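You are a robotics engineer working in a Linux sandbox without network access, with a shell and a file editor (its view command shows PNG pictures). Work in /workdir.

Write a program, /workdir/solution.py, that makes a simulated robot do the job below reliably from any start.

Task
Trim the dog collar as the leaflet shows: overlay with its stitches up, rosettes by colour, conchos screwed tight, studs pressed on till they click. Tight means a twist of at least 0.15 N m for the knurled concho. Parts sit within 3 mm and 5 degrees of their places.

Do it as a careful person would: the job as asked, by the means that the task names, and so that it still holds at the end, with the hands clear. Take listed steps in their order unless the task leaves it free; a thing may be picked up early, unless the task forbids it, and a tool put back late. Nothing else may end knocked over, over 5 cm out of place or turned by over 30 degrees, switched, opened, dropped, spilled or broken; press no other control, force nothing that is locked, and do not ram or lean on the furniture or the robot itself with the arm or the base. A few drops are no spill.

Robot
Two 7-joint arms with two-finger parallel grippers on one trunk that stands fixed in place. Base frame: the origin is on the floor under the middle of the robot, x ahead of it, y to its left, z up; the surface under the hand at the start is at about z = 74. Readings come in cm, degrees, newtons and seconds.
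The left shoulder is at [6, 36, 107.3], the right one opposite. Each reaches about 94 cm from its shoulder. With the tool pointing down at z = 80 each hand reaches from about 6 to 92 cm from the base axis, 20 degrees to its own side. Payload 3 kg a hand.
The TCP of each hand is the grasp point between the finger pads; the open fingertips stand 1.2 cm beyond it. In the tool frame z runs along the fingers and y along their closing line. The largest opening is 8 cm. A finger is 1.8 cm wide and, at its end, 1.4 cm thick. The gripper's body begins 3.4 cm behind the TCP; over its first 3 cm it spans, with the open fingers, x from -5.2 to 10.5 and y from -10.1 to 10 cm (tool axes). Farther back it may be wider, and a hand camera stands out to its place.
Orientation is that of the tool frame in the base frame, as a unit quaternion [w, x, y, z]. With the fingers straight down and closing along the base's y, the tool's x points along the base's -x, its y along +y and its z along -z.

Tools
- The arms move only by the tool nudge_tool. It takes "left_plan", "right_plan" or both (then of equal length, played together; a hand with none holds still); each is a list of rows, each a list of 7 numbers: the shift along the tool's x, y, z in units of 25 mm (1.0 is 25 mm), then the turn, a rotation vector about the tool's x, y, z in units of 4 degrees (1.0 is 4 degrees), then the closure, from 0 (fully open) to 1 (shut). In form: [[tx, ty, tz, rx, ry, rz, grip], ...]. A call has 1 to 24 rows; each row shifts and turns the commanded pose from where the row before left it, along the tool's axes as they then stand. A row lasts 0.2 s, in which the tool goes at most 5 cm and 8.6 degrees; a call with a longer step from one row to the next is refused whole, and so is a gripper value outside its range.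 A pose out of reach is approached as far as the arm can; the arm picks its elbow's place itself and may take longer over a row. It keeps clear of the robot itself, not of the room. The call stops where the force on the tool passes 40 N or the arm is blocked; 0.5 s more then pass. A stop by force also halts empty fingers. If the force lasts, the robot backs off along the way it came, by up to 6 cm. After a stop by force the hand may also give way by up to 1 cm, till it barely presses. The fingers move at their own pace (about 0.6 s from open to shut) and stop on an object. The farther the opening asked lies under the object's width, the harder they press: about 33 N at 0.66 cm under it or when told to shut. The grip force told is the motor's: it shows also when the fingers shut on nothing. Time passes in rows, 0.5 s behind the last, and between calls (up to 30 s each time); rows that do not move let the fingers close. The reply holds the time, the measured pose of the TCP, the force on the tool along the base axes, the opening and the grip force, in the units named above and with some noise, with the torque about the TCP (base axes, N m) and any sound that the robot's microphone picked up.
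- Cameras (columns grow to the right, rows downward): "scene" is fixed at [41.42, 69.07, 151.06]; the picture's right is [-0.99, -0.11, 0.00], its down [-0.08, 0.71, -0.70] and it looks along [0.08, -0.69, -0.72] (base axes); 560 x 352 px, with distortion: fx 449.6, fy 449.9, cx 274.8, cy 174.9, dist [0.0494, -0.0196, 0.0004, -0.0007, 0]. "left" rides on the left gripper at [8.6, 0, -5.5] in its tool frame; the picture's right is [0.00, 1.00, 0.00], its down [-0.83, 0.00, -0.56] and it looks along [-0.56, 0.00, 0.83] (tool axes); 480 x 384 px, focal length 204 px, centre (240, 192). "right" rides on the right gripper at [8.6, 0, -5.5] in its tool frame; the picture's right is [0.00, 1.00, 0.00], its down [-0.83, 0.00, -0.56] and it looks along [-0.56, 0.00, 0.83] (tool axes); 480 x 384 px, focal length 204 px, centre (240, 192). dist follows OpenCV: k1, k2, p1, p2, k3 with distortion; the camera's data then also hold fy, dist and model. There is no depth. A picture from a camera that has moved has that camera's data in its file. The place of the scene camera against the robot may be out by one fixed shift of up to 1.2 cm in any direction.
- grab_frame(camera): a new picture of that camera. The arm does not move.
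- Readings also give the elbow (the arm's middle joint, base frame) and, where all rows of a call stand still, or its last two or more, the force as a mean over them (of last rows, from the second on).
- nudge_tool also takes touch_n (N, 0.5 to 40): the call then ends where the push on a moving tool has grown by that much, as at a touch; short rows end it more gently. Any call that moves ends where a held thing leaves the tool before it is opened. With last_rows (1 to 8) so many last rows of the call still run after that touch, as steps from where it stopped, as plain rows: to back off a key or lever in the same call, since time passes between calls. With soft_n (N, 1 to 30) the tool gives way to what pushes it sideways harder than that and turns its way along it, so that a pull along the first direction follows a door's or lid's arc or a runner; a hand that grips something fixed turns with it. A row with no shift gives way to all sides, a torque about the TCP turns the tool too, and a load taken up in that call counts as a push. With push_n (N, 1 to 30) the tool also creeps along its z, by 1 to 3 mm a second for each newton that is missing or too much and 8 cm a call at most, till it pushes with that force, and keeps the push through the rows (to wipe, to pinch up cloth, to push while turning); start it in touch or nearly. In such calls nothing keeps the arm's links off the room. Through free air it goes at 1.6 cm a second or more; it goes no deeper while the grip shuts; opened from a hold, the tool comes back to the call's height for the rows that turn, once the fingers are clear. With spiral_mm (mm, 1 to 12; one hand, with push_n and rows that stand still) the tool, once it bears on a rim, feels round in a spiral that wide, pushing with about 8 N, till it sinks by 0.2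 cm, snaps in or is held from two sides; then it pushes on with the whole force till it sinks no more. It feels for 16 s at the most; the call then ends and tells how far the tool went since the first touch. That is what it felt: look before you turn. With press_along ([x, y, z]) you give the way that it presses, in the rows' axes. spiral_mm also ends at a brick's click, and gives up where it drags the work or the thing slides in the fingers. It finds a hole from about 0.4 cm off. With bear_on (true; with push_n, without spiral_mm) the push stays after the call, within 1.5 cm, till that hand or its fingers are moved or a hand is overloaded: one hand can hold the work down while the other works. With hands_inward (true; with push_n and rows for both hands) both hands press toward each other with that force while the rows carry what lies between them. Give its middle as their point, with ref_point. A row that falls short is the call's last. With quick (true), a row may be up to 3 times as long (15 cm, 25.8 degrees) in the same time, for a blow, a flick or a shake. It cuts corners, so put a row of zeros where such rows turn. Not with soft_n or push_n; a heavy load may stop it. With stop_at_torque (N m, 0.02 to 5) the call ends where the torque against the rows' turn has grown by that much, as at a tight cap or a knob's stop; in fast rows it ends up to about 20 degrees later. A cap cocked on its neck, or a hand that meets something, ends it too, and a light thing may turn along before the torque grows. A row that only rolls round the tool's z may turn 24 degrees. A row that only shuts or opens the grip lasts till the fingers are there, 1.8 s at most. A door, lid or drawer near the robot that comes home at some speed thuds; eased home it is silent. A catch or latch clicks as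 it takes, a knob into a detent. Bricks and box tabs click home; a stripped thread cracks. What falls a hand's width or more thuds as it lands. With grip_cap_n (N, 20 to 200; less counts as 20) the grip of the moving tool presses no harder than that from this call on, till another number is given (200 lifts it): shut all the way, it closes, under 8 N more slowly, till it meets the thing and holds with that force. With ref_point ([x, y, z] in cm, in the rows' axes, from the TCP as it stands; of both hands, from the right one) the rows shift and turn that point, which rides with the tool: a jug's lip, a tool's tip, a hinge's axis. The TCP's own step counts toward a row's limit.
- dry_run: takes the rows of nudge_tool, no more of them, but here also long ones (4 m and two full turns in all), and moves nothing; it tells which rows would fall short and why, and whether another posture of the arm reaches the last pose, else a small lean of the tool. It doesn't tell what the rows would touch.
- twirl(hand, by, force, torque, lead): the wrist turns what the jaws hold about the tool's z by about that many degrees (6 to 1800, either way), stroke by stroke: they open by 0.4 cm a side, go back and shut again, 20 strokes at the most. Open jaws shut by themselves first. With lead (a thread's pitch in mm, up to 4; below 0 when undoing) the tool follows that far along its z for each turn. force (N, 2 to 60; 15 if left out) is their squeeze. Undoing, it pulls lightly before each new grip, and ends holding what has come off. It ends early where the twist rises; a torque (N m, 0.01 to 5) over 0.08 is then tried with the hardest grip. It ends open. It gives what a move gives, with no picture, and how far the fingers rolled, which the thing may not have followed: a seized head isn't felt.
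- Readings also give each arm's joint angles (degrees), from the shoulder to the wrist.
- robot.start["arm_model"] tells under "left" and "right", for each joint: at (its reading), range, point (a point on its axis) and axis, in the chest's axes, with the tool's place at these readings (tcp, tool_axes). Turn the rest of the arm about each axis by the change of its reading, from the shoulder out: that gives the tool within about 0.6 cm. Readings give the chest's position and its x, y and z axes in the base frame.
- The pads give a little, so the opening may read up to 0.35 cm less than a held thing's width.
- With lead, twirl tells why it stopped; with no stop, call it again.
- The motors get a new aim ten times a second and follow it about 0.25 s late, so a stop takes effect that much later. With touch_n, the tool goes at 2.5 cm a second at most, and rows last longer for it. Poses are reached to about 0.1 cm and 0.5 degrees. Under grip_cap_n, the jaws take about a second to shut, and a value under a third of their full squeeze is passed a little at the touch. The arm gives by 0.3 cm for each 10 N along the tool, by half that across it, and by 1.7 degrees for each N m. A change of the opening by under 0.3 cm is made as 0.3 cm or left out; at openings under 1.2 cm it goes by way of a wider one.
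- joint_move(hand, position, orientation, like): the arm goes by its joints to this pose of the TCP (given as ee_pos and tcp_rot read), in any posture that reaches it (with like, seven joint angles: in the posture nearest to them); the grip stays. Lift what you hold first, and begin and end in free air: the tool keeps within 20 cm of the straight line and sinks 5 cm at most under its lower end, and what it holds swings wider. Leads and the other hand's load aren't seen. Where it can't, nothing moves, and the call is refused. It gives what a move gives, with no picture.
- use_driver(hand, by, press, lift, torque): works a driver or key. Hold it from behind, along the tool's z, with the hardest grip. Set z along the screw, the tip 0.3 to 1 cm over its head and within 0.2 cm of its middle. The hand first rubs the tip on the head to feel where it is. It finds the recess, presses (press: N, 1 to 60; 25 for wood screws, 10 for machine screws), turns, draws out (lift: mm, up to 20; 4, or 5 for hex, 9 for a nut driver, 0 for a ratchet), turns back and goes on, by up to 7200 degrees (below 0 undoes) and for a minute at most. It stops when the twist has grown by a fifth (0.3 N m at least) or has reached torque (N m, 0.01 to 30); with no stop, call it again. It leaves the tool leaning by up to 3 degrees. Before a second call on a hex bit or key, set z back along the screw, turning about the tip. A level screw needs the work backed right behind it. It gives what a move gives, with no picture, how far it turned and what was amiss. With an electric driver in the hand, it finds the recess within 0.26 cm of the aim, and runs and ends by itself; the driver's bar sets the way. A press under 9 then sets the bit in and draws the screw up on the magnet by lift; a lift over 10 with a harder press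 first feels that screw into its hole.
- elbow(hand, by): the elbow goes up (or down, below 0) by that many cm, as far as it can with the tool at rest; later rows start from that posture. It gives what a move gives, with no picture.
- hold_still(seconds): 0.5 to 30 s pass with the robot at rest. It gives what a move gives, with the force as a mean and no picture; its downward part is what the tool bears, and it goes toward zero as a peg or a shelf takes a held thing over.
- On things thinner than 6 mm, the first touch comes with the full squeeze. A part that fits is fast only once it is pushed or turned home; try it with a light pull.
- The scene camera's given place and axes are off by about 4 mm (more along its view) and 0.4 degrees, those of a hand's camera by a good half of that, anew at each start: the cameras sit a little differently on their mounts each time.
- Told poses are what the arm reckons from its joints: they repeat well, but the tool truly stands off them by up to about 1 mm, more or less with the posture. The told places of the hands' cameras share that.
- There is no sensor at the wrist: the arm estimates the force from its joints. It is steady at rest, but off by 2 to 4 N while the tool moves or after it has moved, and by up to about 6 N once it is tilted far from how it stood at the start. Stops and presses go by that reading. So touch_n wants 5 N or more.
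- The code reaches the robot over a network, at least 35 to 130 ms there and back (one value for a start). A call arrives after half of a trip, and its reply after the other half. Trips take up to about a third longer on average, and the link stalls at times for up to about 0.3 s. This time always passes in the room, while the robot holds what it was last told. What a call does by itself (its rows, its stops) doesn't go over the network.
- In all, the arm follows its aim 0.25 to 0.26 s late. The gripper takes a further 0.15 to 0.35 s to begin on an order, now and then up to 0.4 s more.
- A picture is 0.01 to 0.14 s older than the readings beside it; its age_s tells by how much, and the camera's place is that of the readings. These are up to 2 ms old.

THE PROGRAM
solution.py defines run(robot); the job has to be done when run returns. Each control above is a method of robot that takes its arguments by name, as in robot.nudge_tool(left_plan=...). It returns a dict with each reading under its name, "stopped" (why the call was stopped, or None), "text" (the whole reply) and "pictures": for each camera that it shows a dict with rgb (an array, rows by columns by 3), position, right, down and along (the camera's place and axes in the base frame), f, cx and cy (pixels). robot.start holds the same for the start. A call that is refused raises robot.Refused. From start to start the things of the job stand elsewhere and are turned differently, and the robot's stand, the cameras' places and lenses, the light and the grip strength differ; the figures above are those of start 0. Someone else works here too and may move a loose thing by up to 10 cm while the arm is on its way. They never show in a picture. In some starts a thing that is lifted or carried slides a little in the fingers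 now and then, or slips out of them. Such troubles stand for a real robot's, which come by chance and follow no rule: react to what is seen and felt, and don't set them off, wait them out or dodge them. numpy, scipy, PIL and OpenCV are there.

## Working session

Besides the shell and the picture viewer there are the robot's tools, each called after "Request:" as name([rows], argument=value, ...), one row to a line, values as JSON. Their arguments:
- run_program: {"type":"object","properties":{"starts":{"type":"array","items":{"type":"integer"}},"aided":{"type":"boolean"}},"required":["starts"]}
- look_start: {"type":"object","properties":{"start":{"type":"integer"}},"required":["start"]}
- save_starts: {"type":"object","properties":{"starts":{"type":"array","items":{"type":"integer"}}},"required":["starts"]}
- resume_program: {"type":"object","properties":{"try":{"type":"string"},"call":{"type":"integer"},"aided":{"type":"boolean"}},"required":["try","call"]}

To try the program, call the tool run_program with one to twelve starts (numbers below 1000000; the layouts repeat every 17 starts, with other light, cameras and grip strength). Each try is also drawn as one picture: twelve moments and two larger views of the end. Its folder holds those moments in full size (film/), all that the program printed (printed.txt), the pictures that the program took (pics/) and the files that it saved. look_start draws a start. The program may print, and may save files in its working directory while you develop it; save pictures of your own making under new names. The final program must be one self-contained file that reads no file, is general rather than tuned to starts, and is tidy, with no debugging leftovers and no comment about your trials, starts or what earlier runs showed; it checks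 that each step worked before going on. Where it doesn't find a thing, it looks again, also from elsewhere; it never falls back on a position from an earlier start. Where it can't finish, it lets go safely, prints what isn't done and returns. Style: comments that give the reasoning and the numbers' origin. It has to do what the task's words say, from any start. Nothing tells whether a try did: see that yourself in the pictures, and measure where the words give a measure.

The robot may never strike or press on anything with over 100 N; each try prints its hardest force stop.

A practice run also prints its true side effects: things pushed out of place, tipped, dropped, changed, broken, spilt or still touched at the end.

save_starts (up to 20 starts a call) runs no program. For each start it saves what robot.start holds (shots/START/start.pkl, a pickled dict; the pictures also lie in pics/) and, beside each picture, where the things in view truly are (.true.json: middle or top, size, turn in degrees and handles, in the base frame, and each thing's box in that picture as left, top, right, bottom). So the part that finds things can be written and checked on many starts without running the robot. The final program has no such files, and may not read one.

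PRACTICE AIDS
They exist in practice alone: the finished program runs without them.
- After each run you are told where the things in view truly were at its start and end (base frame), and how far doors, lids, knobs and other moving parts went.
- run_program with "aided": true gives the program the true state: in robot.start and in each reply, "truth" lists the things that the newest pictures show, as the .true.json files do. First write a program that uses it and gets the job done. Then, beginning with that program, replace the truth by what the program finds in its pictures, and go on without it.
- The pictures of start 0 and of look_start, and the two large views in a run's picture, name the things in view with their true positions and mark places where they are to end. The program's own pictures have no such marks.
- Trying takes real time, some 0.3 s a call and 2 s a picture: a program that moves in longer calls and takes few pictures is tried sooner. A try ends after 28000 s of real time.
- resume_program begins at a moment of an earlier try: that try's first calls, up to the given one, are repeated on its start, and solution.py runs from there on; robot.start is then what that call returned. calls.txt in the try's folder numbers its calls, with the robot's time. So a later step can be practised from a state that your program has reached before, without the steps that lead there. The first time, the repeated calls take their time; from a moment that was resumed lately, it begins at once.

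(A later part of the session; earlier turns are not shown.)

```bash
cd /workdir && cat src/70_job.py
```

```text
# ---------------------------------------------------------------- handling the loose parts
# Where to look for parts from: the TCP in the collar's frame and its height over the board.
LOOKOUTS = {"right": (-12, -13, 18), "left": (-12, 16, 18), "far": (3, 0, 25),
            "left end": (-12, 28, 20), "right end": (-12, -28, 20), "near": (-14, 2, 24),
            "far left": (2, 22, 18), "far right": (2, -22, 18)}
SURE, FAINT = 0.35, 0.22        # likeness: parts give 0.3 to 1.9, bare ground under 0.1, clutter up to 0.3


def count_near(places, point):
    return sum(np.linalg.norm((place - point)[:2]) < 1.5 for place in places)


class Handler:
    """Knows what lies where, and gets a wanted part upright into a hand. One arm works at a time."""

    def __init__(self, robot):
        self.robot = robot
        self.arms = [Arm(robot, "left"), Arm(robot, "right")]
        self.arm = None             # the one at work; the other waits aside
        self.loose = []             # parts seen lying about
        self.mounted = []           # parts on the collar: lifting one could lift the collar with it
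        self.pegs = []              # that rosettes were taken from
        self.tried = []             # places where a part was to be taken
        self.mistaken = []          # places where a close look found none

    def use(self, arm):
        for other in self.arms:
            if other is not arm and self.arm in (None, other):
                other.park()
        self.arm = arm
        return arm

    def use_for(self, *points):
        """The arm at work, unless the other reaches these points with clearly more ease."""
        return self.use(min(self.arms, key=lambda arm: arm.strain(points) - 2 * (arm is self.arm)))

    def post(self, number, height=0.0, collar=None):
        return apply(self.arm.bench.collar if collar is None else collar, (0, number * POST_PITCH, height))

    # ------------------------------------------------------------ knowing what lies where
    def survey(self, place):
        """Look down from this place, and take over what shows in place of what was thought to lie there."""
        arm = self.arm if self.arm.stretch(place) < REACH + 4 else self.use_for(place)
        view, bench, seen = arm.look_from(place, 0), arm.bench, []

        def apart(part, place, radius):
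            return np.linalg.norm((part.centre - place)[:2]) > max(KINDS[part.kind].shape.radius, radius) + 0.4

        def rank(part):                               # a rosette's peg looks like a stud, but not the other way round
            return part.likeness + 2 * (KINDS[part.kind].shape is ROSETTE and part.likeness > 0.45)

        for part in sorted(spot(view, bench), key=rank, reverse=True):
            metal = KINDS[part.kind].shape is not ROSETTE
            if metal and bench.local(part.centre)[0] > RAIL_X[1]:           # the far half's rests and pegs mimic them
                part = part._replace(likeness=0.6 * part.likeness)
            # The jig's posts, eyelets and buckle pass for parts, so there it takes more, and the ends are left out.
            on_jig = bench.within(part.centre, *JIG, 0.5)
            room = ((-5, 5), (-17.5, 17.5)) if on_jig else ((TABLE_X, BOARD_X[1]), BOARD_Y)
            enough = FAINT if not on_jig else 0.6 if part.kind == "stud" else SURE
            # Mounted parts stand higher than loose ones, so they seem to lie farther along the line of sight.
            known = [view.on_level(view.project(o.place), part.centre[2]) for o in self.mounted + self.pegs * metal]
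            if (part.likeness > enough and bench.within(part.centre, *room)
                    and all(apart(part, place, 1.0) for place in known)
                    and all(apart(part, p.centre, KINDS[p.kind].shape.radius) for p in seen)):
                seen.append(part)
        around = grid((-2, 2), (-2, 2), [0])
        self.loose = seen + [old for old in self.loose if all(apart(old, new.centre, 1.1) for new in seen) and not
                             (view.shows(old.centre + around).all() and unit(old.centre - view.eye)[2] < -0.7)]

    def obstacles(self):
        parts = [Obstacle(p.centre, KINDS[p.kind].shape.radius + 0.2, p.centre[2] + 1.0) for p in self.loose
                 if p.likeness > SURE or p.likeness > FAINT and self.arm.bench.local(p.centre)[0] < 0]
        posts = [Obstacle(self.post(n), 0.3, self.post(n, SHORT_POST if n % 2 else TALL_POST)[2]) for n in range(-5, 6)]
        return parts + posts + self.mounted + self.pegs

    def free_spots(self, near):
        """Places on the board's open near half, well away from its edges and from all parts, the best first."""
        arm, obstacles = self.arm, self.obstacles()

        def cost(spot):
            room = min(np.linalg.norm((spot - o.place)[:2]) - o.radius for o in obstacles)
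            return np.linalg.norm((spot - near)[:2]) + 20 * max(5 - room, 0) + 10 * arm.strain([spot])

        return sorted((arm.bench.at(x, y) for x, y in grid(np.arange(-13.5, -7, 1.5), span(30, 1.5))), key=cost)

    def choose(self, kind, target):
        """The part of this kind to take next: an easy one first, and looking about unless one is sure."""
        def sure(part):
            return part.kind == kind and part.likeness > SURE and not count_near(self.mistaken, part.centre)

        def effort(part):
            awkward = not self.arm.bench.within(part.centre, BOARD_X, BOARD_Y, -1)
            failures = count_near(self.tried, part.centre) // 2 + count_near(self.mistaken, part.centre)
            return (np.linalg.norm(part.centre - target) + 40 * awkward + 100 * failures
                    + 1000 * max(SURE - part.likeness, 0) + 50 * (part.likeness < SURE))

        first = {ROSETTE: "far", CONCHO: "left", STUD: "right"}[KINDS[kind].shape]
        for lookout in sorted(LOOKOUTS, key=lambda name: name != first):
            if any(map(sure, self.loose)):
                break
            self.survey(self.arm.bench.at(*LOOKOUTS[lookout]))
        parts = [part for part in self.loose if part.kind == kind]
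        if not parts:
            raise Trouble(f"no {kind} is to be found")
        return min(parts, key=effort)

    def inspect(self, loose):
        """Look at the part from close by; its pose, and the views."""
        arm, bench, shape = self.arm, self.arm.bench, KINDS[loose.kind].shape
        self.loose = [part for part in self.loose if part is not loose]
        self.tried.append(loose.centre)
        x, y, _ = bench.local(loose.centre)

        def look(dx, dy, swing):                      # beyond x = 11 the gripper's body would near the leaflet
            place = bench.at(min(x + dx, 11), y + dy * arm.side, TRAVEL)
            return arm.look_from(place, arm.usual_yaw() + swing * arm.side)

        # The camera stands 8.6 out from the fingers: the first view is nearly from above.
        views = [look(0, -6.5, 0), look(-4, -2, 0), look(4, -2, 0)]
        part = locate(shape, views, loose.centre, bench.ground)
        if abs(self.settled(shape, part).axis[2]) < 1 or part.axis[2] < 0 and shape is not ROSETTE:
            # Which end is which, and how far it tilts, shows only from all round.
            more = [look(0, 0, swing) for swing in (-85, 85, 150)]
            views += [view for view in more if not bench.hides(view, part.centre)]
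            part = locate(shape, views, loose.centre, bench.ground)
        if (sorted(likeness(shape, view, part) for view in views)[-2] < FAINT
                or any(np.linalg.norm((part.centre - o.place)[:2]) < 1.0 for o in self.mounted)
                or not any(has_colour(view, bench, loose.kind, part.centre[None])[0] for view in views)):
            self.mistaken.append(loose.centre)
            raise Trouble(f"no loose {loose.kind} lies where one was seen")
        return self.settled(shape, part), views

    def settled(self, shape, part):
        """The part as it has to lie: flat if nearly so, and on the ground if close to it."""
        axis = -part.axis if shape is ROSETTE and part.axis[2] < 0 else part.axis
        if abs(axis[2]) > np.cos(np.radians(LEVEL)):
            axis = UP * np.sign(axis[2])
            resting = self.arm.bench.ground(part.centre, 0) + shape.height / 2
            if abs(part.centre[2] - resting) < 0.3:
                return Found(np.append(part.centre[:2], resting), axis, part.score)
        return Found(part.centre, axis, part.score)

    # ------------------------------------------------------------ picking up and putting down
    def pick(self, loose):
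        arm, shape = self.arm, KINDS[loose.kind].shape
        part, views = self.inspect(loose)
        grip = next((g for g in islice(grips(arm, shape, part, self.obstacles()), 40) if arm.can_reach(g.tool)), None)
        if grip is None:
            raise Trouble(f"the fingers find no room at the {loose.kind}")
        # A last look from right above the grip, as things may be moved while the arm is on its way.
        arm.travel(raised(grip.tool, 3.6))
        arm.open(grip.opening)
        last, better = arm.look(), part
        if not arm.bench.hides(last, part.centre):
            better = self.settled(shape, refine(shape, views + [last], part, turning=abs(part.axis[2]) < 1))
            if likeness(shape, last, better, share=1) < 0.15:
                raise Trouble(f"the {loose.kind} is gone from its place")
        self.reach_down(pose(grip.tool[:3, 3] + better.centre - part.centre, grip.tool[:3, :3]), loose.kind)
        arm.grasp(loose.kind, grip.width, better.centre, better.axis)
        if shape is ROSETTE and better.centre[2] > arm.bench.top + 0.8 and not arm.bench.within(better.centre, *JIG):
            self.pegs.append(Obstacle(better.centre, 1.0, better.centre[2] + 0.6))

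    def reach_down(self, tool, kind):
        arm = self.arm
        arm.move(raised(tool, 2.2), step=2)
        if arm.feel(raised(tool, 0.6), step=0.3) or (arm.feel(tool, step=0.2) and arm.tool[2, 3] > tool[2, 3] + 0.25):
            raise Trouble(f"the fingers met something at the {kind}")

    def resting_poses(self, near):
        """Poses that set the held part on the board, those that leave it nearest to upright first.

        The hand always leans away from the robot, where the wrist has room to bend. So a part that
        tilts away from the camera is set down with its top towards the robot, right for the next grip.
        """
        arm, held = self.arm, self.arm.held
        shape = KINDS[held.kind].shape
        lean = 0 if held.axis[1] else np.degrees(np.arctan2(held.axis[0], -held.axis[2]))     # were the hand upright
        lean += 360 * (lean < -140)
        now = np.degrees(np.arcsin(arm.tool[2, 0]))
        way, limit = (1, LEAN_UP) if lean > 0 else (-1, LEAN_DOWN)
        yaw = arm.yaw_of(arm.tool) if abs(lean) < LEVEL else arm.usual_yaw() + 90 * way * arm.side
        outline, obstacles = hand_points(arm.held_width + 1), self.obstacles()
        for most, spot in product(range(limit, -1, -4), self.free_spots(near)[:80]):
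            tool = aim(spot, yaw, now + way * turn_to_rest(way * (lean - now), most - way * now))
            tool[:3, 3] += shape.underside(tool[:3, :3] @ held.axis) * UP - tool[:3, :3] @ held.centre
            tool = raised(tool, max(spot[2] - apply(tool, outline)[:, 2].min(), 0))     # a finger may land first
            if headroom(apply(tool, outline[outline[:, 2] < -3]), arm.bench, obstacles, 0.8) > 0.05 and arm.suits(tool):
                yield tool

    def put_down(self, near):
        arm, held = self.arm, self.arm.held
        if held.kind == "overlay":
            tool = held.origin
        else:
            tool = next(filter(arm.can_reach, islice(self.resting_poses(near), 40)), held.origin)
        arm.travel(raised(tool, 1.0))
        arm.feel(raised(tool, -0.6))
        arm.open(arm.held_width + 0.9)
        if held.kind != "overlay":
            self.loose.append(Loose(held.kind, apply(arm.tool, held.centre), 2.0))
        arm.play(arm.still(3))
        arm.move(raised(arm.tool, 2.0), step=0.6)

    def fetch(self, kind, target):
        """Get an upright part of this kind into the hand of an arm that reaches the target."""
        for _ in range(6):
            loose = self.choose(kind, target)
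            both = min(max(arm.stretch(loose.centre), arm.stretch(target)) for arm in self.arms) <= REACH
            arm = self.use_for(loose.centre, target) if both else self.use_for(loose.centre)
            self.pick(loose)
            # Held deeper than this, the fingertips would meet the collar before the part is on its post.
            ready = angle_between(arm.held.axis, -UP) < 3 and arm.held.centre[2] > 0.5
            if ready and arm.stretch(target) <= REACH + 1:
                return
            self.put_down(arm.bench.at(-11, 0) if ready else loose.centre)
        raise Trouble(f"the {kind} won't stand upright")

    def clear_hand(self):
        """Set down what the hand still holds, and take the hand up."""
        arm = self.arm
        if arm.held:
            arm.move(raised(arm.tool, 1.5), step=0.8)
            self.put_down(arm.tool[:3, 3])
        arm.open(max(arm.reading("grip_width") + 0.6, 2))
        arm.move(raised(arm.tool, 2), step=1)
        arm.unflip()
```

```bash
cd /workdir && cat src/75_job.py src/80_run.py
```

```text
# ---------------------------------------------------------------- the job
# For each part: its seat's height over the collar; how far it drops over its post's tip (a rosette right
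# down, the others till thread or catch begins); the most it may then stand over its seat; and the likeness
# halfway between what pictures give with the part on the post and without it.
Mount = namedtuple("Mount", "seat drop gap likeness")
MOUNTS = {ROSETTE: Mount(OVERLAY_SIZE[2], TALL_POST - OVERLAY_SIZE[2] - 0.1, 0.3, 0.5),
          CONCHO: Mount(OVERLAY_SIZE[2] + ROSETTE.height, 0.3, 0.6, 0.29),
          STUD: Mount(OVERLAY_SIZE[2], 0.4, 0.45, 0.52)}
THREAD_TURN, THREAD_LEAD = 1440, 0.7          # degrees till a concho is home, and mm a turn


class Job(Handler):
    def __init__(self, robot):
        super().__init__(robot)
        self.colours = None
        self.collar = None          # its frame as last seen from the post in hand
        self.lowered = None         # the kind and post of a part that may already be on

    # ------------------------------------------------------------ getting ready
    def prepare(self):
        arm = self.use(self.arms[0])
        for place in ((48, 0, 102), (42, 8, 106), (56, -6, 106)):
            collar = find_jig(arm.look_from(np.array(place), 0))
            if collar is not None:
                break
        else:
            raise Stuck("the collar's jig isn't to be seen")
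        for arm in self.arms:
            arm.bench = Bench(collar)
        for arm, lookouts in zip(self.arms, (("far", "left"), ("right",))):
            self.use(arm)
            for name in lookouts:
                self.survey(arm.bench.at(*LOOKOUTS[name]))
            self.attempt(self.calibrate, arm)
        self.read_colours()

    def calibrate(self, arm):
        """Touch the board for its height, then see the collar from all round."""
        self.use(arm)
        spot, yaw = self.free_spots(arm.bench.at(-8, 0))[0], arm.usual_yaw()
        arm.travel(aim(spot + TRAVEL * UP, yaw))
        arm.shut()
        arm.move(aim(spot + (FINGERTIP + 0.8) * UP, yaw), step=2)
        if not arm.feel(raised(arm.tool, -1.8)):
            raise Trouble("the board wasn't felt where it was seen")
        bench = Bench(raised(arm.bench.collar, arm.tool[2, 3] - FINGERTIP - arm.bench.top))
        arm.travel(aim(bench.at(0, 0, TRAVEL), yaw))
        views = [arm.look()]
        # Turning shows where the camera sits on the hand; two heights show which way it looks.
        views += [arm.look_from(bench.at(0, y * arm.side, height), yaw + swing * arm.side) for y, height, swing in
                  ((2, 8.5, 90), (2, 8.5, 45), (2, 8.5, 0), (2, 8.5, -45), (2, 8.5, -90), (6, TRAVEL, 0))]
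        result = calibrate(views, bench.collar)
        if result is None:
            raise Trouble(f"the {arm.name} camera's views of the collar don't agree")
        arm.correction, arm.bench = result[0], Bench(result[1])
        arm.middle += finger_middle(views[0])

    def read_colours(self):
        """Read the leaflet: a reading counts if it names the rosettes that were seen, or comes twice."""
        arm, last = self.arm, None
        lying = sorted(part.kind for part in self.loose if KINDS[part.kind].shape is ROSETTE and part.likeness > SURE)
        for x, y, pitch in ((0, 0, -25), (2, -8, -20), (2, 8, -20), (-4, 0, -30), (0, -4, -35)):
            self.colours = read_leaflet(arm.look_from(arm.bench.at(x, y, 24), 0, pitch), arm.bench)
            if self.colours and (sorted(self.colours) == lying or self.colours == last):
                return
            last = self.colours or last
        raise Stuck("the leaflet can't be read")

    # ------------------------------------------------------------ over the posts
    def see_collar(self):
        """Measure the collar from where the hand is, so that the arm's errors there cancel."""
        arm, here = self.arm, self.arm.tool
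        self.collar = track_seams(arm.look(), arm.bench.collar, COLLAR_SEAMS)
        for change in ((-3, 0, -1, 0, 0, 0), (0, 0, -2, 0, 0, 30), (0, 0, -2, 0, 0, -30)):
            if self.collar is None:
                arm.move(moved(here, change), step=1.5)
                self.collar = track_seams(arm.look(), arm.bench.collar, COLLAR_SEAMS)
                arm.move(here, step=1.5)
        if self.collar is None:
            raise Stuck("the collar is no longer in its place")

    def thread_on(self, first_touch, depth):
        """Lower the held part from where it meets a post's tip; True if it sank about this deep."""
        arm = self.arm

        def sunk():
            return first_touch[2, 3] - arm.tool[2, 3]

        arm.close_in(first_touch, 0.3)
        arm.feel(raised(first_touch, -depth - 0.15))
        if -0.35 < sunk() < depth - 0.13:             # any higher, it stands on something other than the tip
            arm.play(arm.still(3), push_n=8, spiral_mm=4)
        return sunk() > max(depth - 0.2, depth / 2)   # the part's height in the fingers is known to 0.15

    def over(self, post, height):
        return aim(self.post(post, height, self.collar), self.arm.usual_yaw(self.collar))

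    def gap_under(self, shape, post):
        """Rise and look how far the part stands over its seat, to about a mm; None if it isn't on the post."""
        arm, mount = self.arm, MOUNTS[shape]
        centre = self.post(post, mount.seat + shape.height / 2, self.collar)
        arm.move(raised(arm.tool, 1.5), step=0.8)
        for swing in (0, 45, -45):                    # from some sides a shiny wall only mirrors its ground
            arm.travel(self.over(post, mount.seat + shape.height + 3.6) @ pose((0, 0, 0), turn(swing * UP)))
            view = arm.look()
            shifts = grid([0], span(0.12, 0.03), span(0.9, 0.02)) @ arm.tool[:3, :3].T
            seen = best_shift(shape, [view], centre, UP, shifts, 0.7)
            gap = (seen.centre - centre)[2]
            if likeness(shape, view, seen, share=1) > mount.likeness and -0.35 < gap < mount.gap:
                return gap
        return None

    # ------------------------------------------------------------ the overlay
    def take_overlay(self):
        """Pick the overlay up by its middle."""
        for x, y in ((4, 0), (0, 6), (0, -6), (-8, 0), (-14, 0)):
            strap = find_overlay(self.arm.look_from(self.arm.bench.at(x, y, 25), 0), self.arm.bench)
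            if strap is not None:
                break
        else:
            raise Trouble("the overlay isn't to be seen")
        arm = self.use_for(strap[:3, 3], self.post(0))
        bench = arm.bench
        arm.travel(aim(bench.at(0, 0, TRAVEL), arm.usual_yaw()))          # the overlay will hide the collar here
        self.see_collar()
        # The leaflet leans over the board's far edge, within the gripper's half width of the overlay.
        # So the hand stays back, opened wide, and its far finger draws the overlay along the rests.
        back = np.clip(bench.local(strap[:3, 3])[0] - 11.5, 0, 1.5)
        arm.open(OVERLAY_SIZE[0] + 1.0 + 2 * back)

        def grip_on(frame):
            return aim(apply(frame, (-back, 0, FINGERTIP - OVERLAY_SIZE[2] - 0.15)), arm.usual_yaw(frame))

        for height in (5, 4):
            arm.travel(raised(grip_on(strap), height))
            strap = track_overlay(arm.look(), strap)
            if strap is None:
                raise Trouble("the overlay's holes and stitches aren't where it was seen")
        grip = grip_on(strap)
        grip[2, 3] = max(grip[2, 3], bench.top + FINGERTIP + 0.06)
        self.reach_down(grip, "overlay")
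        arm.open(OVERLAY_SIZE[0] + 0.5)
        arm.grasp("overlay", OVERLAY_SIZE[0], strap[:3, 3], UP)

    def mount_overlay(self):
        self.take_overlay()
        arm, seat = self.arm, raised(self.collar, OVERLAY_SIZE[2])
        # A third of a degree uses up the holes' play at the outer posts, so the later tries feel for it.
        for twist in (0, 0, 0.3, -0.3):
            arm.travel(aim(arm.bench.at(0, 0, TRAVEL), arm.usual_yaw()))
            strap = track_overlay(arm.look(), pose(apply(arm.tool, arm.held.centre), seat[:3, :3]))
            if strap is None:
                raise Trouble("the overlay has shifted in the fingers")
            tool = moved(seat, (0, 0, 0, 0, 0, twist)) @ np.linalg.inv(strap) @ arm.tool
            if self.thread_on(raised(tool, TALL_POST), TALL_POST - 0.25):     # then the fingertips meet the collar
                break
        else:
            raise Trouble("the overlay doesn't go over the posts")
        arm.open(OVERLAY_SIZE[0] + 0.9)
        arm.move(raised(arm.tool, 4.5), step=1.5)
        strap = track_seams(arm.look(), seat, OVERLAY_SEAMS)
        if strap is None or np.linalg.norm((strap - seat)[:3, 3]) > 0.25:
            raise Trouble("the overlay doesn't lie flat on the collar")

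    # ------------------------------------------------------------ rosettes, conchos and studs
    def mount(self, kind, post):
        """Bring a part onto its post, unless an earlier attempt has left one there, and fasten it."""
        shape = KINDS[kind].shape
        if self.lowered != (kind, post) or not self.still_on(shape, post):
            self.set_on(kind, post)
        centre = self.post(post, MOUNTS[shape].seat + shape.height / 2)
        self.mounted.append(Obstacle(centre, shape.radius, centre[2] + shape.height / 2))
        if shape is CONCHO:
            self.tighten(post)
        if shape is STUD:
            self.press(post)

    def hover(self, post, height, offset=np.eye(4)):
        self.collar = self.arm.bench.collar
        self.arm.travel(self.over(post, height) @ offset)
        self.see_collar()

    def still_on(self, shape, post):
        self.use_for(self.post(post)).open(8)
        self.hover(post, TRAVEL)
        return self.gap_under(shape, post) is not None

    def set_on(self, kind, post):
        """Fetch a part, drop it over its post and see that it sits there."""
        self.fetch(kind, self.post(post))
        arm, shape = self.arm, KINDS[kind].shape
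        tip, offset = (SHORT_POST if post % 2 else TALL_POST) + shape.height / 2, pose(-arm.held.centre)
        self.hover(post, tip + 2.0, offset)
        self.lowered = kind, post
        for each in self.arms:
            each.clicked = False
        if not self.thread_on(self.over(post, tip) @ offset, MOUNTS[shape].drop) and not arm.clicked:
            raise Trouble(f"the {kind} doesn't go on its post")
        arm.open(2 * shape.radius + 0.9)
        if self.gap_under(shape, post) is None and not arm.clicked:
            raise Trouble(f"the {kind} doesn't sit on its post")

    def vacant(self, kind):
        """The fingers have the last word: where they find no part, the next attempt fetches one."""
        self.lowered = None
        self.mounted.pop()
        return Trouble(f"the fingers find no {kind} on the post")

    def tighten(self, post):
        """Screw a concho home. The fingertips stay 2.5 mm over the short posts, which their circle crosses."""
        arm, turned = self.arm, 0
        grip = self.over(post, SHORT_POST + FINGERTIP + 0.25)
        arm.travel(raised(grip, 2.2))
        # A third over the 0.15 N m asked, as the wrist only estimates it; less if the pads slip before that.
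        for torque in [0.2] * 6 + [0.17]:
            # The hand creeps up by as much as 0.6 mm a stroke, so it's set anew after every three.
            arm.open(2 * CONCHO.radius + 0.9)
            self.reach_down(grip, "concho")
            arm.shut()
            if arm.reading("grip_width") < CONCHO.radius:
                raise self.vacant("concho")
            arm.reply = self.robot.twirl(hand=arm.name, by=450, force=15, torque=torque, lead=THREAD_LEAD)
            turned += arm.reply.get("fingers rolled", 0)
            if "rose to the torque" in arm.reply["text"]:
                break
        else:
            raise Trouble("the concho doesn't come tight")
        arm.open(2 * CONCHO.radius + 0.9)
        # A concho that has caught askew binds early and high. Home, it stands 3 mm lower than loose.
        gap = self.gap_under(CONCHO, post)
        if turned < THREAD_TURN - 90 and (gap is None or gap > 0.2):
            raise Trouble("the concho isn't down on its rosette")

    def press(self, post):
        """Press a stud home with the shut fingertips; a grip on its smooth wall can slip before the click."""
        arm = self.arm
        if any(each.clicked for each in self.arms):
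            return
        top = self.over(post, MOUNTS[STUD].seat + STUD.height + FINGERTIP)
        arm.travel(raised(top, 2.4))
        arm.shut()
        arm.move(raised(top, 0.8), step=1)
        if not arm.feel(raised(top, -0.5)) and arm.tool[2, 3] < top[2, 3] - 0.35 and not arm.clicked:
            raise self.vacant("stud")
        # The arm gives 0.3 cm for 10 N, so each row adds about 6 N. The studs click at about 20 N.
        for _ in range(8):
            if not arm.clicked and arm.reading("force")[2] < 30:
                arm.play([[0, 0, 0.08, 0, 0, 0, arm.closure]])
        arm.move(raised(top, 1.0), step=1)
        if not arm.clicked:
            raise Trouble("the stud doesn't click")

    # ------------------------------------------------------------ the whole
    def attempt(self, step, *arguments):
        """Do a step; after a mishap clear the hand, look where things now lie, and do it again."""
        for repeat in range(10):
            try:
                if repeat:
                    place = self.arm.tool[:3, 3]
                    self.clear_hand()
                    self.survey(np.append(place[:2] - (3, 0), self.arm.bench.top + 19))
                return step(*arguments)
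            except Trouble as trouble:
                reason = str(trouble)
                print(f"Once more: {reason}.")
        raise Stuck(reason)

    def lay_overlay(self):
        self.attempt(self.mount_overlay)

    def set_rosettes(self):
        for post, kind in zip(TALL_POSTS[::-1], self.colours):
            self.attempt(self.mount, kind, post)

    def screw_conchos(self):
        for post in TALL_POSTS:
            self.attempt(self.mount, "concho", post)

    def press_studs(self):
        for post in SHORT_POSTS:
            self.attempt(self.mount, "stud", post)

    def withdraw(self):
        """Leave nothing in the hand, and the hand clear of the work. What can't be set down is let go of."""
        arm = self.arm
        for step in [self.clear_hand] * bool(arm.held) + [lambda: arm.open(max(arm.reading("grip_width") + 0.6, 2)), arm.park]:
            try:
                step()
            except (Trouble, self.robot.Refused) as trouble:
                print(f"While withdrawing: {trouble}.")


def run(robot):
    job = Job(robot)
    stages = [("reading the leaflet", job.prepare), ("the overlay", job.lay_overlay), ("the rosettes", job.set_rosettes),
              ("the conchos", job.screw_conchos), ("the studs", job.press_studs)]
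    try:
        while stages:
            stages[0][1]()
            stages.pop(0)
        print("The collar is trimmed.")
    except (Stuck, Trouble, robot.Refused) as reason:
        print(f"Not finished: {', '.join(name for name, _ in stages)}. The reason: {reason}.")
    job.withdraw()
```

```bash
cd /workdir && cat xd.py dev_log.py dev_tail.py build.sh sm.sh lg.sh rd.py t_s.py; cat ed.py
```

```text
import random
DROPS = {'overlay': [1], 'rosette': [2, 5], 'concho': [2, 5], 'stud': [1, 3, 6]}
ST = dict(count={}, left=None, rng=None, tight=0)
_grasp0 = Arm.grasp
def _g(self, kind, *a):
    _grasp0(self, kind, *a)
    ST['rng'] = ST['rng'] or random.Random(str(self.robot.start['left_ee_pos']) + str(self.correction) + SEED)
    k = kind.split()[-1]; ST['count'][k] = ST['count'].get(k, 0) + 1
    ST['left'] = ST['rng'].randint(2, 6) if ST['count'][k] in DROPS[k] else None
    if k == 'overlay' and ST['rng'].random() < 0.5: ST['left'] = None
Arm.grasp = _g
_play0 = Arm.play
def _pl(self, rows, **o):
    if self.held and ST['left'] is not None:
        ST['left'] -= 1
        if ST['left'] <= 0:
            ST['left'] = None
            cut = ST['rng'].randint(0, len(rows) - 1) if not o else 0
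            if cut: _play0(self, rows[:cut])
            print('DROP', self.held.kind, self.tool[:3, 3])
            h, self.held = self.held, None
            _play0(self, [[0, 0, 0, 0, 0, 0, 1 - (self.held_width + 0.7) / 8]]); _play0(self, [[0, 0, 0, 0, 0, 0, 1 - (self.held_width + 0.7) / 8]] * 3)
            raise Trouble('induced drop')
    return _play0(self, rows, **o)
Arm.play = _pl
_t0 = Job.tighten
def _t(self, post):
    ST['tight'] += 1
    if ST['tight'] <= REAL: _t0(self, post)
Job.tighten = _t
SEED, REAL = 'a', 1


# ======== dev only ========
import sys, time
np.set_printoptions(precision=2, suppress=True, linewidth=200)
def devlog():
    sys.stdout = open("log.txt", "w", buffering=1)
def tell(arm, tag):
    L = arm.reply
    extra = [l for l in L['text'].split('\n') if not l.split(':')[0] in L and not l.startswith(('left_', 'right_', 'chest', 'truth'))]
    print('t%.0f' % L['t'], arm.name[0], tag, arm.reading('ee_pos'), 'F', arm.reading('force'), 'w', arm.reading('grip_width'), arm.reading('grasp_force'), 'stop', L['stopped'], L.get('heard', ''), extra or '')
def _wrap(cls, name, after=None):
    f = getattr(cls, name)
    def g(self, *a, **k):
        r = f(self, *a, **k)
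        after(self, r, a, k)
        return r
    setattr(cls, name, g)
TRUTH = {}
def _near(p, word=''):
    c = [t for t in TRUTH.get('last', []) if word in t['name']]
    if not c: return ''
    t = min(c, key=lambda t: np.linalg.norm(np.array(t['centre']) - p)); return f"TRUE {t['name'][:8]} d={np.array(t['centre']) - p} tilt {t['tilt']} yaw {t['yaw']}"
class Spy:
    def __init__(s, r): s.r = r; s.start = r.start; s.Refused = r.Refused; s.n = 0
    def __getattr__(s, k):
        def f(**kw):
            s.n += 1; rep = getattr(s.r, k)(**kw)
            if k == 'grab_frame':
                TRUTH['last'] = rep.get('truth', []); TRUTH['pic'] = s.n
            if k in ('twirl', 'joint_move') or rep.get('heard') or 'spiral_mm' in kw or (k != 'dry_run' and rep.get('stopped') and 'as much as was asked' not in rep['stopped']):
                h = kw.get('hand') or ('left' if 'left_plan' in kw else 'right')
                extra = [l for l in rep['text'].split('\n') if not l.startswith(('left', 'right', 'chest', 'truth', 't:'))]
                if k == 'twirl': extra.append(rep.get('fingers rolled', 'NOKEY'))
                print(f"   #{s.n} {k} t{rep['t']:.0f}", rep[h + '_ee_pos'], 'F', rep[h + '_force'], 'w', rep[h + '_grip_width'], extra)
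            return rep
        return f
def _p(job, *a): print(f"#{job.robot.n} t{job.arm.reply['t']:.0f} {time.strftime('%M:%S')} {job.arm.name[0]}", *a)
_wrap(Job, 'calibrate', lambda j, r, a, k: _p(j, 'cal', a[0].correction, 'mid %.2f' % a[0].middle, a[0].bench.collar[:3, 3], 'yaw %.2f' % heading(a[0].bench.collar[:3, 0])))
_wrap(Job, 'read_colours', lambda j, r, a, k: _p(j, 'colours', j.colours))
_wrap(Job, 'survey', lambda j, r, a, k: _p(j, 'loose', ' '.join('%s(%d,%d)%.1f' % (p.kind[:3], *j.arm.bench.local(p.centre)[:2].round(), p.likeness) for p in j.loose)))
_wrap(Job, 'inspect', lambda j, r, a, k: _p(j, 'inspect', a[0].kind, r[0].centre, 'tilt %.0f hd %.0f' % (angle_between(r[0].axis, UP), heading(r[0].axis)), np.array([likeness(KINDS[a[0].kind].shape, v, r[0]) for v in r[1]]), _near(r[0].centre)))
def _gr(arm, r, a, k):
    _p(JOB[0], 'pick', arm.held.centre, arm.held.axis, 'yaw %.0f pitch %.0f' % (arm.yaw_of(arm.tool), np.degrees(np.arcsin(arm.tool[2, 0]))), 'w', arm.held_width, arm.reading('grasp_force'), 'j56', arm.reading('joint angles')[4:6])
JOB = []
_wrap(Arm, 'grasp', _gr)
_wrap(Job, 'put_down', lambda j, r, a, k: _p(j, 'put_down', j.loose[-1].centre, 'pitch %.0f' % np.degrees(np.arcsin(j.arm.tool[2, 0])), 'j56', j.arm.reading('joint angles')[4:6]))
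_wrap(Job, 'see_collar', lambda j, r, a, k: j.arm.held and TRUTH.update(held=(j.arm.bench.local(j.collar[:3, 3]), _near(apply(j.arm.tool, j.arm.held.centre)))))
_wrap(Job, 'thread_on', lambda j, r, a, k: _p(j, 'thread', r, 'sunk %.2f of %.2f' % (a[0][2, 3] - j.arm.tool[2, 3], a[1]), 'col', *TRUTH.get('held', [])))
LIK = []
_lik = likeness
def likeness(*a, **k):
    r = _lik(*a, **k); LIK.append(round(float(r), 2)); return r
_gu = Job.gap_under
def _gu2(self, *a):
    LIK.clear(); return _gu(self, *a)
Job.gap_under = _gu2
_wrap(Job, 'gap_under', lambda j, r, a, k: _p(j, 'sat', a[1], r and '%.2f' % r, LIK, _near(j.post(a[1], MOUNTS[a[0]].seat + a[0].height / 2))))
_wrap(Job, 'mount_overlay', lambda j, r, a, k: _p(j, 'overlay', _near(j.post(0, 0.15), 'overlay')))
def work(job):
    job.prepare(); job.lay_overlay(); job.set_rosettes(); job.screw_conchos(); job.press_studs()
def run(robot):
    import traceback
    devlog()
    job = Job(Spy(robot)); JOB.append(job)
    try: work(job); print('ALL DONE')
    except Exception: print(traceback.format_exc())
    job.withdraw()
    print(job.arm.reply['t'], file=sys.__stdout__)
#!/bin/bash
cd /workdir; cat src/[1-7]*.py dev_log.py dev_tail.py $1 > solution.py; python3 -c "import solution"
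#!/bin/bash
# the eventful lines of a run
./lg.sh $1 $2 ${3:-170} | grep -v " loose [a-z]\{3\}(\|heard: snap\| cal \|colours" | grep -A${4:-3} "DROP\|Once more\|Stuck\|ALL DONE\|Error\|withdraw" | grep -v "^--" | sed 's/ [0-9][0-9]:[0-9][0-9] / /; s/j56.*//; s/Once more://'
#!/bin/bash
# lg.sh run start [from-pattern]
grep -v "^  File\|^    \+[a-z~^]\|^Traceback" runs/$1_start$2/log.txt | cut -c1-${3:-300}
from devv import *
import re
def nums(s): return np.array([float(x) for x in re.findall(r'-?\d+\.?\d*(?:e-?\d+)?',s)])
class Run:
    def __init__(s,r):
        s.r=r; calls=[l.split() for l in open(f'runs/{r}/calls.txt')]
        g=[int(c[0]) for c in calls if 'grab_frame' in c]
        p=sorted([f for f in glob.glob(f'runs/{r}/pics/*.png') if '/000' not in f], key=lambda f:int(re.findall(r'(\d+)_\w+\.png',f)[0]))
        s.pic=dict(zip(g[-len(p):],p)); s.log=open(f'runs/{r}/log.txt').read().split('\n'); s.cal={}
        for l in s.log:
            m=re.search(r' ([lr]) cal \[(.*?)\] mid (\S+) \[(.*?)\] yaw (\S+)',l)
            if m: s.cal[m[1]]=(nums(m[2]),float(m[3]),Bench(pose(nums(m[4]),turn(float(m[5])*UP))))
    def view(s,n,w=8):
        f=s.pic[n]; a='l' if 'left' in f else 'r'; v=VF(f,w,s.cal[a][0]); v.bench=s.cal[a][2]; return v
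    def before(s,n,k): return [c for c in s.pic if c<=n][-k:]
    def after(s,n): return [c for c in s.pic if c>n][0]
    def inspects(s):
        for l in s.log:
            m=re.match(r'#(\d+) .* inspect (.*?) \[(.*?)\] tilt (\S+) hd (\S+) .* d=\[(.*?)\] tilt (\S+) yaw (\S+)',l)
            if m: yield dict(n=int(m[1]),kind=m[2],found=nums(m[3]),tilt=float(m[4]),hd=float(m[5]),true=nums(m[3])+nums(m[6]),ttilt=float(m[7]),tyaw=float(m[8]))
def crop(view,c,rad=2.2,size=240):
    p=view.project(c); r=204/view.depth(c)*rad; k=size/(2*r)
    M=np.array([[k,0,size/2-k*p[0]],[0,k,size/2-k*p[1]]]); return cv2.warpAffine(view.rgb[...,::-1].astype('u1'),M,(size,size),flags=cv2.INTER_CUBIC)
from t_p import *
def draw(shape,view,centre,axis,r=None,size=240):
    p=view.project(centre); r=r or 204/view.depth(centre)*shape.radius*1.8; k=size/(2*r)
    M=np.array([[k,0,size/2-k*p[0]],[0,k,size/2-k*p[1]]]); im=cv2.warpAffine(view.rgb[...,::-1].astype('u1'),M,(size,size),flags=cv2.INTER_CUBIC)
    first=unit(np.cross(axis,UP if abs(axis[2])<0.9 else (1,0,0))); axes=np.array([first,np.cross(axis,first),axis])
    te=axes@(view.eye-centre)-shape.middles; a,b=(shape.faces_a*te).sum(1)>0,(shape.faces_b*te).sum(1)>0
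    w=np.where(a!=b,1,shape.weights*a)
    for q in view.project(centre+shape.middles[w>.5]@axes): cv2.circle(im,tuple((M@[*q,1]).round().astype(int)),1,(255,0,255),-1)
    return im
if __name__=='__main__':
    A=cases('stud'); C=[c for c in A if c[1][3]==0]
    def mk(p): return Shape([(0,0,0),(.2,0,1),(.66,0,1),(.66,p[0],1),(.48,p[1],0),(.3,p[2],0),(.14,p[3],0),(0,p[3],0)])
    p=np.array([.72,.92,1.08,1.18])
    base=[best(STUD,v,np.array(t[2]),UP)[0]-UP*.6 for n,t,v,col in C]
    for it in range(3):
        for k in range(4):
            vals=p[k]+span(.1,.02); sc=[]
            for x in vals:
                q=p.copy(); q[k]=x; S=mk(q); sc.append(np.mean([best(S,c[2],b+UP*S.height/2,UP,((.02,.02,.7),))[1] for c,b in zip(C,base)]))
            p[k]=vals[np.argmax(sc)]
            if it==2: print(k,p[k],np.array(sc).round(1))
            S=mk(p); base=[best(S,c[2],b+UP*S.height/2,UP,((.03,.015,0.7),))[0]-UP*S.height/2 for c,b in zip(C,base)]
    ims=[]
    for j in (1,3,12):
        ims+=[draw(S,v,base[j]+UP*S.height/2,UP) for v in C[j][2]]
    c=[c for c in A if c[1][3]!=0][0]; f=locate(S,c[2],np.array(c[1][2])); ims+=[draw(S,v,f.centre,f.axis) for v in c[2]]
    mont(ims,'view/a.png',6,1.0)
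def sub(f,a,b,n=1):
    s=open(f).read(); assert a in s,(f,a); open(f,'w').write(s.replace(a,b,n))
def between(f,a,b,new):
    s=open(f).read(); i=s.index(a); j=s.index(b,i) if b else len(s); open(f,'w').write(s[:i]+new+s[j:])
```

```bash
cd /workdir && cat src/40_collar.py src/42_overlay.py src/47_leaflet.py; ls runs; ls runs/018_start43 | head -20
```

```text
# ---------------------------------------------------------------- the collar and the overlay
def find_jig(view):
    """The collar's rough frame, from the two pale rails that flank it; None if they don't show."""
    cell, top = 0.25, TABLE_Z + BOARD_THICK + COLLAR_THICK
    xs, ys = np.arange(25, 95, cell), np.arange(-50, 50, cell)
    points = grid(xs, ys, [top]).reshape(len(xs), len(ys), 3)
    plan = np.clip(view.sample(warmth(view.rgb) * view.clear, points), -0.1, 0.2)
    offsets = grid(span(20, cell), span(32, cell), [0]).reshape(161, -1, 3)
    best = (0.05, None)                               # the rails give 0.12 and more
    for yaw in span(25, 1):
        local = offsets @ turn(yaw * UP)
        x, y = abs(local[..., 0]), local[..., 1]
        rails = (x > RAIL_X[0]) & (x < RAIL_X[1]) & (y > RAIL_Y[0]) & (y < RAIL_Y[1])
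        around = (x < RAIL_X[1] + 1.5) & (y > RAIL_Y[0] - 3) & (y < RAIL_Y[1] + 3) & ~rails
        score = cv2.filter2D(plan, -1, rails / rails.sum() - around / around.sum(), borderType=cv2.BORDER_CONSTANT)
        if score.max() > best[0]:
            best = (score.max(), pose(points.reshape(-1, 3)[score.argmax()], turn(yaw * UP)))
    return best[1]


def post_marks(view, collar):
    """Tall posts near the camera: their middles in the collar's frame, and their pixels."""
    middles, pixels = [], []
    shifts = grid(span(0.9, 0.05), span(1.4, 0.05), [0])
    warm = cv2.GaussianBlur(warmth(view.rgb), (0, 0), 1.0)
    for post in TALL_POSTS:
        line = grid([0], [post * POST_PITCH], np.linspace(0, TALL_POST, 7))
        points = apply(collar, line + shifts[:, None])
        if view.depth(points[len(points) // 2, 3]) > 18 or view.shows(points).mean() < 0.9:
            continue
        brass = view.sample(warm, points).mean(1)
        # Rails are warm too, but unlike a post they stay so along the collar.
        along = 0.7 * collar[:3, 1]
        brass -= np.maximum(view.sample(warm, points + along).mean(1), view.sample(warm, points - along).mean(1))
        if brass.max() > 0.04:
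            middles.append(line[3])
            pixels.append(view.project(points[brass > 0.6 * brass.max(), 3].mean(0)))
    return np.reshape(middles, (-1, 3)), np.reshape(pixels, (-1, 2))


def stitch_marks(view, strap, seams, reach=0.3):
    """Points on a strap's seams in its own frame, and the pixels where the picture has them.

    Only a seam varies with the stitches' pitch. So across the strap it lies where that wave is
    strongest, and the wave's phase tells its place along the strap, to within one stitch.
    """
    middles = grid([-seams.offset, seams.offset], np.arange(seams.first + 0.7, seams.last - 0.7, 0.8), [0])
    scale = view.project(apply(strap, middles + (0, seams.pitch, 0))) - view.project(apply(strap, middles))
    middles = middles[(np.hypot(*scale.T) > 5) & view.shows(apply(strap, middles))]
    across, along = span(reach, 0.025), span(1.5 * seams.pitch, seams.pitch / 12)
    points = apply(strap, middles[:, None] + grid(across, along, [0])).reshape(-1, len(across), len(along), 3)
    window = np.hanning(len(along)) / np.hanning(len(along)).sum()
    patch = view.sample(view.rgb[..., 1:].mean(-1), points)
    patch -= (patch @ window)[..., None]
    wave = patch @ (window * np.exp(-2j * np.pi * along / seams.pitch))
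    power = abs(wave) ** 2
    weight = np.maximum(power - 0.4 * power.max(1, keepdims=True), 0) + 1e-9
    weight /= weight.sum(1, keepdims=True)
    purity = 2 * (weight * power).sum(1) / ((weight * (patch ** 2 @ window)).sum(1) + 4)
    phase = (weight * wave).sum(1) * np.exp(-2j * np.pi * (middles[:, 1] - seams.phase) / seams.pitch)
    offsets = np.column_stack([weight @ across, -np.angle(phase) / (2 * np.pi) * seams.pitch, np.zeros(len(middles))])
    good = (purity > 0.65) & (weight[:, [0, -1]].sum(1) < 0.02) & view.shows(points).all((1, 2))
    return middles[good], view.project(apply(strap, middles + offsets))[good]


def fit(misses, leeway, noise):
    """Parameters that make the misses (in pixels) small, each held near zero by its leeway.

    Returns them with the share of marks that fit. Marks that are far off count less and less.
    """
    leeway = np.array(leeway, float)

    def residuals(scaled, weights):
        return np.append(weights[:, None] * misses(scaled * leeway) / noise, scaled)

    scaled, weights = np.zeros(len(leeway)), np.ones(len(misses(0 * leeway)))
    for softness in (8, 4, 2, 2, 2):
        scaled = least_squares(residuals, scaled, args=(weights,), method="lm").x
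        distances = np.linalg.norm(misses(scaled * leeway), axis=1) / noise
        weights = 1 / np.sqrt(1 + (distances / softness) ** 2)
    return scaled * leeway, np.mean(distances < 3) if len(distances) else 0.0


def calibrate(views, collar):
    """The camera's correction and the collar's frame that make all views agree; None if none do.

    The collar's height is taken as known. The posts come first, since the stitches repeat every
    5 mm and so can only refine a place that is right to 2 mm.
    """
    correction = np.zeros(6)
    for by_posts in (True, True, False, False):
        marks = [post_marks(v, collar) if by_posts else stitch_marks(v, collar, COLLAR_SEAMS) for v in views]

        def misses(change):
            frame = moved(collar, change[:6])
            rows = []
            for view, (points, pixels), stray in zip(views, marks, change[12:].reshape(-1, 3)):
                view.correct(change[6:12])
                rows.append(view.project(apply(frame, points) + stray) - pixels)
            return np.vstack(rows)

        # Leeway of the collar, of the camera, and of each view for the arm's own small errors.
        leeway = [1, 1, 0.001, 0.2, 0.2, 2] + [0.3] * 6 + [0.02] * 3 * len(views)
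        change, share = fit(misses, leeway, 1.0 if by_posts else 0.4)
        count = len(misses(change))
        collar, correction = moved(collar, change[:6]), change[6:12]
    return (correction, collar) if share > 0.7 and count > 8 * len(views) else None


def finger_middle(view):
    """Where the shut fingers meet, along the tool's y: their black pads lie evenly about it."""
    ys = span(1.5, 0.01)
    points = apply(view.tool, grid([0.6], ys, np.linspace(0, 0.9, 10))).reshape(len(ys), -1, 3)
    slope = np.gradient(np.log(view.sample(view.rgb, points).mean((1, 2)) + 10))
    widths = np.arange(70, 100)                       # each pad shows about 0.85 cm wide
    middles = np.arange(-30, 31) + len(ys) // 2
    even = [np.maximum(-slope[i - widths], 0) @ np.maximum(slope[i + widths], 0) for i in middles]
    return ys[middles[np.argmax(even)]]


def track_seams(view, strap, seams):
    """A strap's frame from its stitches, if the given one is right to about 2 mm; else None."""
    # The collar lies flat in its jig, where it can shift by a mm. The overlay may hang askew.
    leeway = [0.2, 0.2, 0.05, 0.1, 0.1, 0.4] if seams is COLLAR_SEAMS else [0.2, 0.2, 0.1, 0.4, 0.1, 0.4]
    for _ in range(2):
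        points, pixels = stitch_marks(view, strap, seams)
        change, share = fit(lambda c: view.project(apply(moved(strap, c), points)) - pixels, leeway, 0.4)
        strap = moved(strap, change)
    return strap if len(points) >= 5 and share > 0.6 else None


def logs_of(rgb, white):
    """Red and blue against green, and lightness, as logs and against the grey board."""
    logs = np.log((rgb + 8) / (white + 8))
    return np.stack([logs[..., 0] - logs[..., 1], logs[..., 2] - logs[..., 1], logs.mean(-1)], -1)


def is_orange(logs):
    """The overlay gives about 0.55 and -0.55; wood and brass are less red, red leather is bluer."""
    return (logs[..., 0] > 0.38) & (logs[..., 1] < -0.25)


def find_overlay(view, bench):
    """The overlay's rough frame, on its top face; None unless its whole length shows."""
    cell = 0.1
    xs, ys = np.arange(BOARD_X[0] - 4, BOARD_X[1] + 1.5, cell), np.arange(*BOARD_Y, cell)
    points = apply(bench.collar, grid(xs, ys, [0.6])).reshape(len(xs), len(ys), 3)
    orange = is_orange(logs_of(view.sample(view.rgb, points), bench.white(view))) & view.shows(points)
    orange = cv2.morphologyEx(orange.astype(np.uint8), cv2.MORPH_CLOSE, np.ones((5, 5)))
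    count, labels = cv2.connectedComponents(cv2.morphologyEx(orange, cv2.MORPH_OPEN, np.ones((11, 11))))
    if count < 2:
        return None
    strap = points[labels == 1 + np.bincount(labels.ravel())[1:].argmax()]
    middle = strap.mean(0)
    along = np.linalg.eigh(np.cov(strap.T))[1][:, -1]
    along *= np.sign(along @ bench.collar[:3, 1])
    ends = np.percentile((strap - middle) @ along, (0.3, 99.7))
    if abs(ends[1] - ends[0] - OVERLAY_SIZE[1]) > 2.5:
        return None
    return pose(middle + ends.mean() * along, turn((heading(along) - 90) * UP))


def hole_marks(view, strap, reach):
    """The overlay's holes in its own frame, and the pixels where the picture has them."""
    holes, pixels = [], []
    shifts = grid(span(reach, 0.04), span(reach, 0.04), [0])
    circle = np.array(directions([90], 45))
    red = np.log(view.rgb[..., 0] + 25)
    for hole in grid([0], np.arange(-5, 6) * POST_PITCH, [0]):
        places = hole + shifts
        if view.depth(apply(strap, hole)) > 20 or view.shows(apply(strap, places)).mean() < 0.6:
            continue
        inside, around = (view.sample(red, apply(strap, places[:, None] + r * circle)) for r in (0.13, 0.45))
        # Capped, so that the hole's wall counts as much as the darker ground seen through it.
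        darker = np.minimum(np.percentile(around, 25, axis=1)[:, None] - inside, 0.35).mean(1)
        darker *= view.shows(apply(strap, places))
        near = np.linalg.norm(places - places[darker.argmax()], axis=1) < 0.3
        weight = np.maximum(darker - 0.5 * darker.max(), 0) * near
        if darker.max() > 0.12:
            holes.append(hole)
            pixels.append(view.project(apply(strap, weight @ places / weight.sum())))
    return np.reshape(holes, (-1, 3)), np.reshape(pixels, (-1, 2))


def track_overlay(view, strap):
    """The overlay's frame, if the given one is right to about a cm and its stitches are up; else None.

    The holes find it. They read half a mm too near the camera, so the stitches have the last word.
    """
    for reach in (1.2, 0.5, 0.3):
        holes, pixels = hole_marks(view, strap, reach)
        change, share = fit(lambda c: view.project(apply(moved(strap, c), holes)) - pixels, [1, 1, 0.5, 2, 0.1, 4], 0.6)
        strap = moved(strap, change)
    return track_seams(view, strap, OVERLAY_SEAMS) if share * len(holes) >= 4 else None


def read_leaflet(view, bench):
    """The rosettes' colours from the buckle on, or None.

    The leaflet draws the collar as it lies on the board: five even-spaced discs on an orange
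    strap. Any two coloured discs suggest such a row; the row that the picture bears out wins.
    """
    logs = logs_of(cv2.GaussianBlur(view.rgb, (0, 0), 0.6), bench.white(view))
    red, blue, light = np.moveaxis(logs, -1, 0)
    masks = {"teal rosette": (red < -0.35) & (blue > -0.1),
             "red rosette": (red > 0.4) & (blue > -0.2),
             "cream rosette": (abs(red) < 0.2) & (abs(blue) < 0.3) & (light > 0)}
    masks = {name: mask * view.clear for name, mask in masks.items()}
    orange = cv2.GaussianBlur(((red > 0.2) & (blue < -0.25)) * view.clear, (0, 0), 1.0)
    discs = []
    for name in ("teal rosette", "red rosette"):
        joined = cv2.morphologyEx(masks[name].astype(np.uint8), cv2.MORPH_CLOSE, np.ones((5, 5)))
        _, _, stats, middles = cv2.connectedComponentsWithStats(joined)
        discs += [m for m, area in zip(middles[1:], stats[1:, cv2.CC_STAT_AREA])
                  if 25 < area < 900 and not bench.within(view.on_level(m, bench.top), BOARD_X, BOARD_Y)]
    circle = np.array(directions([90], 30))[:, :2]
    buckle_way = np.subtract(*view.project([bench.at(0, 1), bench.at(0, 0)]))
    best = (0.55, None)
    for a, b, first, steps in product(discs, discs, range(4), range(1, 5)):
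        step = (b - a) / steps
        if first + steps > 4 or not 12 < np.hypot(*step) < 70 or unit(step) @ unit(buckle_way) > -0.8:
            continue
        places = a + (np.arange(5) - first)[:, None] * step
        shares = np.array([view.read(m, places[:, None] + 0.22 * np.hypot(*step) * circle).mean(1) for m in masks.values()])
        between = view.read(orange, np.vstack([places[0] - step / 2, places + step / 2]))
        score = min(shares.max(0).mean(), shares.max(0).min() + 0.3, between.mean() + 0.1)
        if score > best[0]:
            best = (score, [list(masks)[i] for i in shares.argmax(0)])
    return best[1]


002_start0
003_start0
004_start0
004_start1
004_start2
004_start3
004_start4
004_start5
004_start6
004_start7
004_start8
005_start10
005_start11
005_start12
005_start13
005_start14
005_start15
005_start16
005_start9
006_start13
007_start13
008_start13
009_start13
010_start0
010_start12
010_start15
010_start18
010_start2
010_start31
010_start5
010_start8
011_start13
012_start0
012_start13
012_start2
012_start5
013_start0
013_start13
013_start2
013_start5
014_start102
014_start104
014_start114
014_start5
015_start2
016_start102
016_start104
016_start12
016_start5
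017_start35
017_start38
017_start41
017_start50
018_start35
018_start43
018_start44
018_start47
calls.txt
film
film.png
log.txt
pics
printed.txt
solution.py
```

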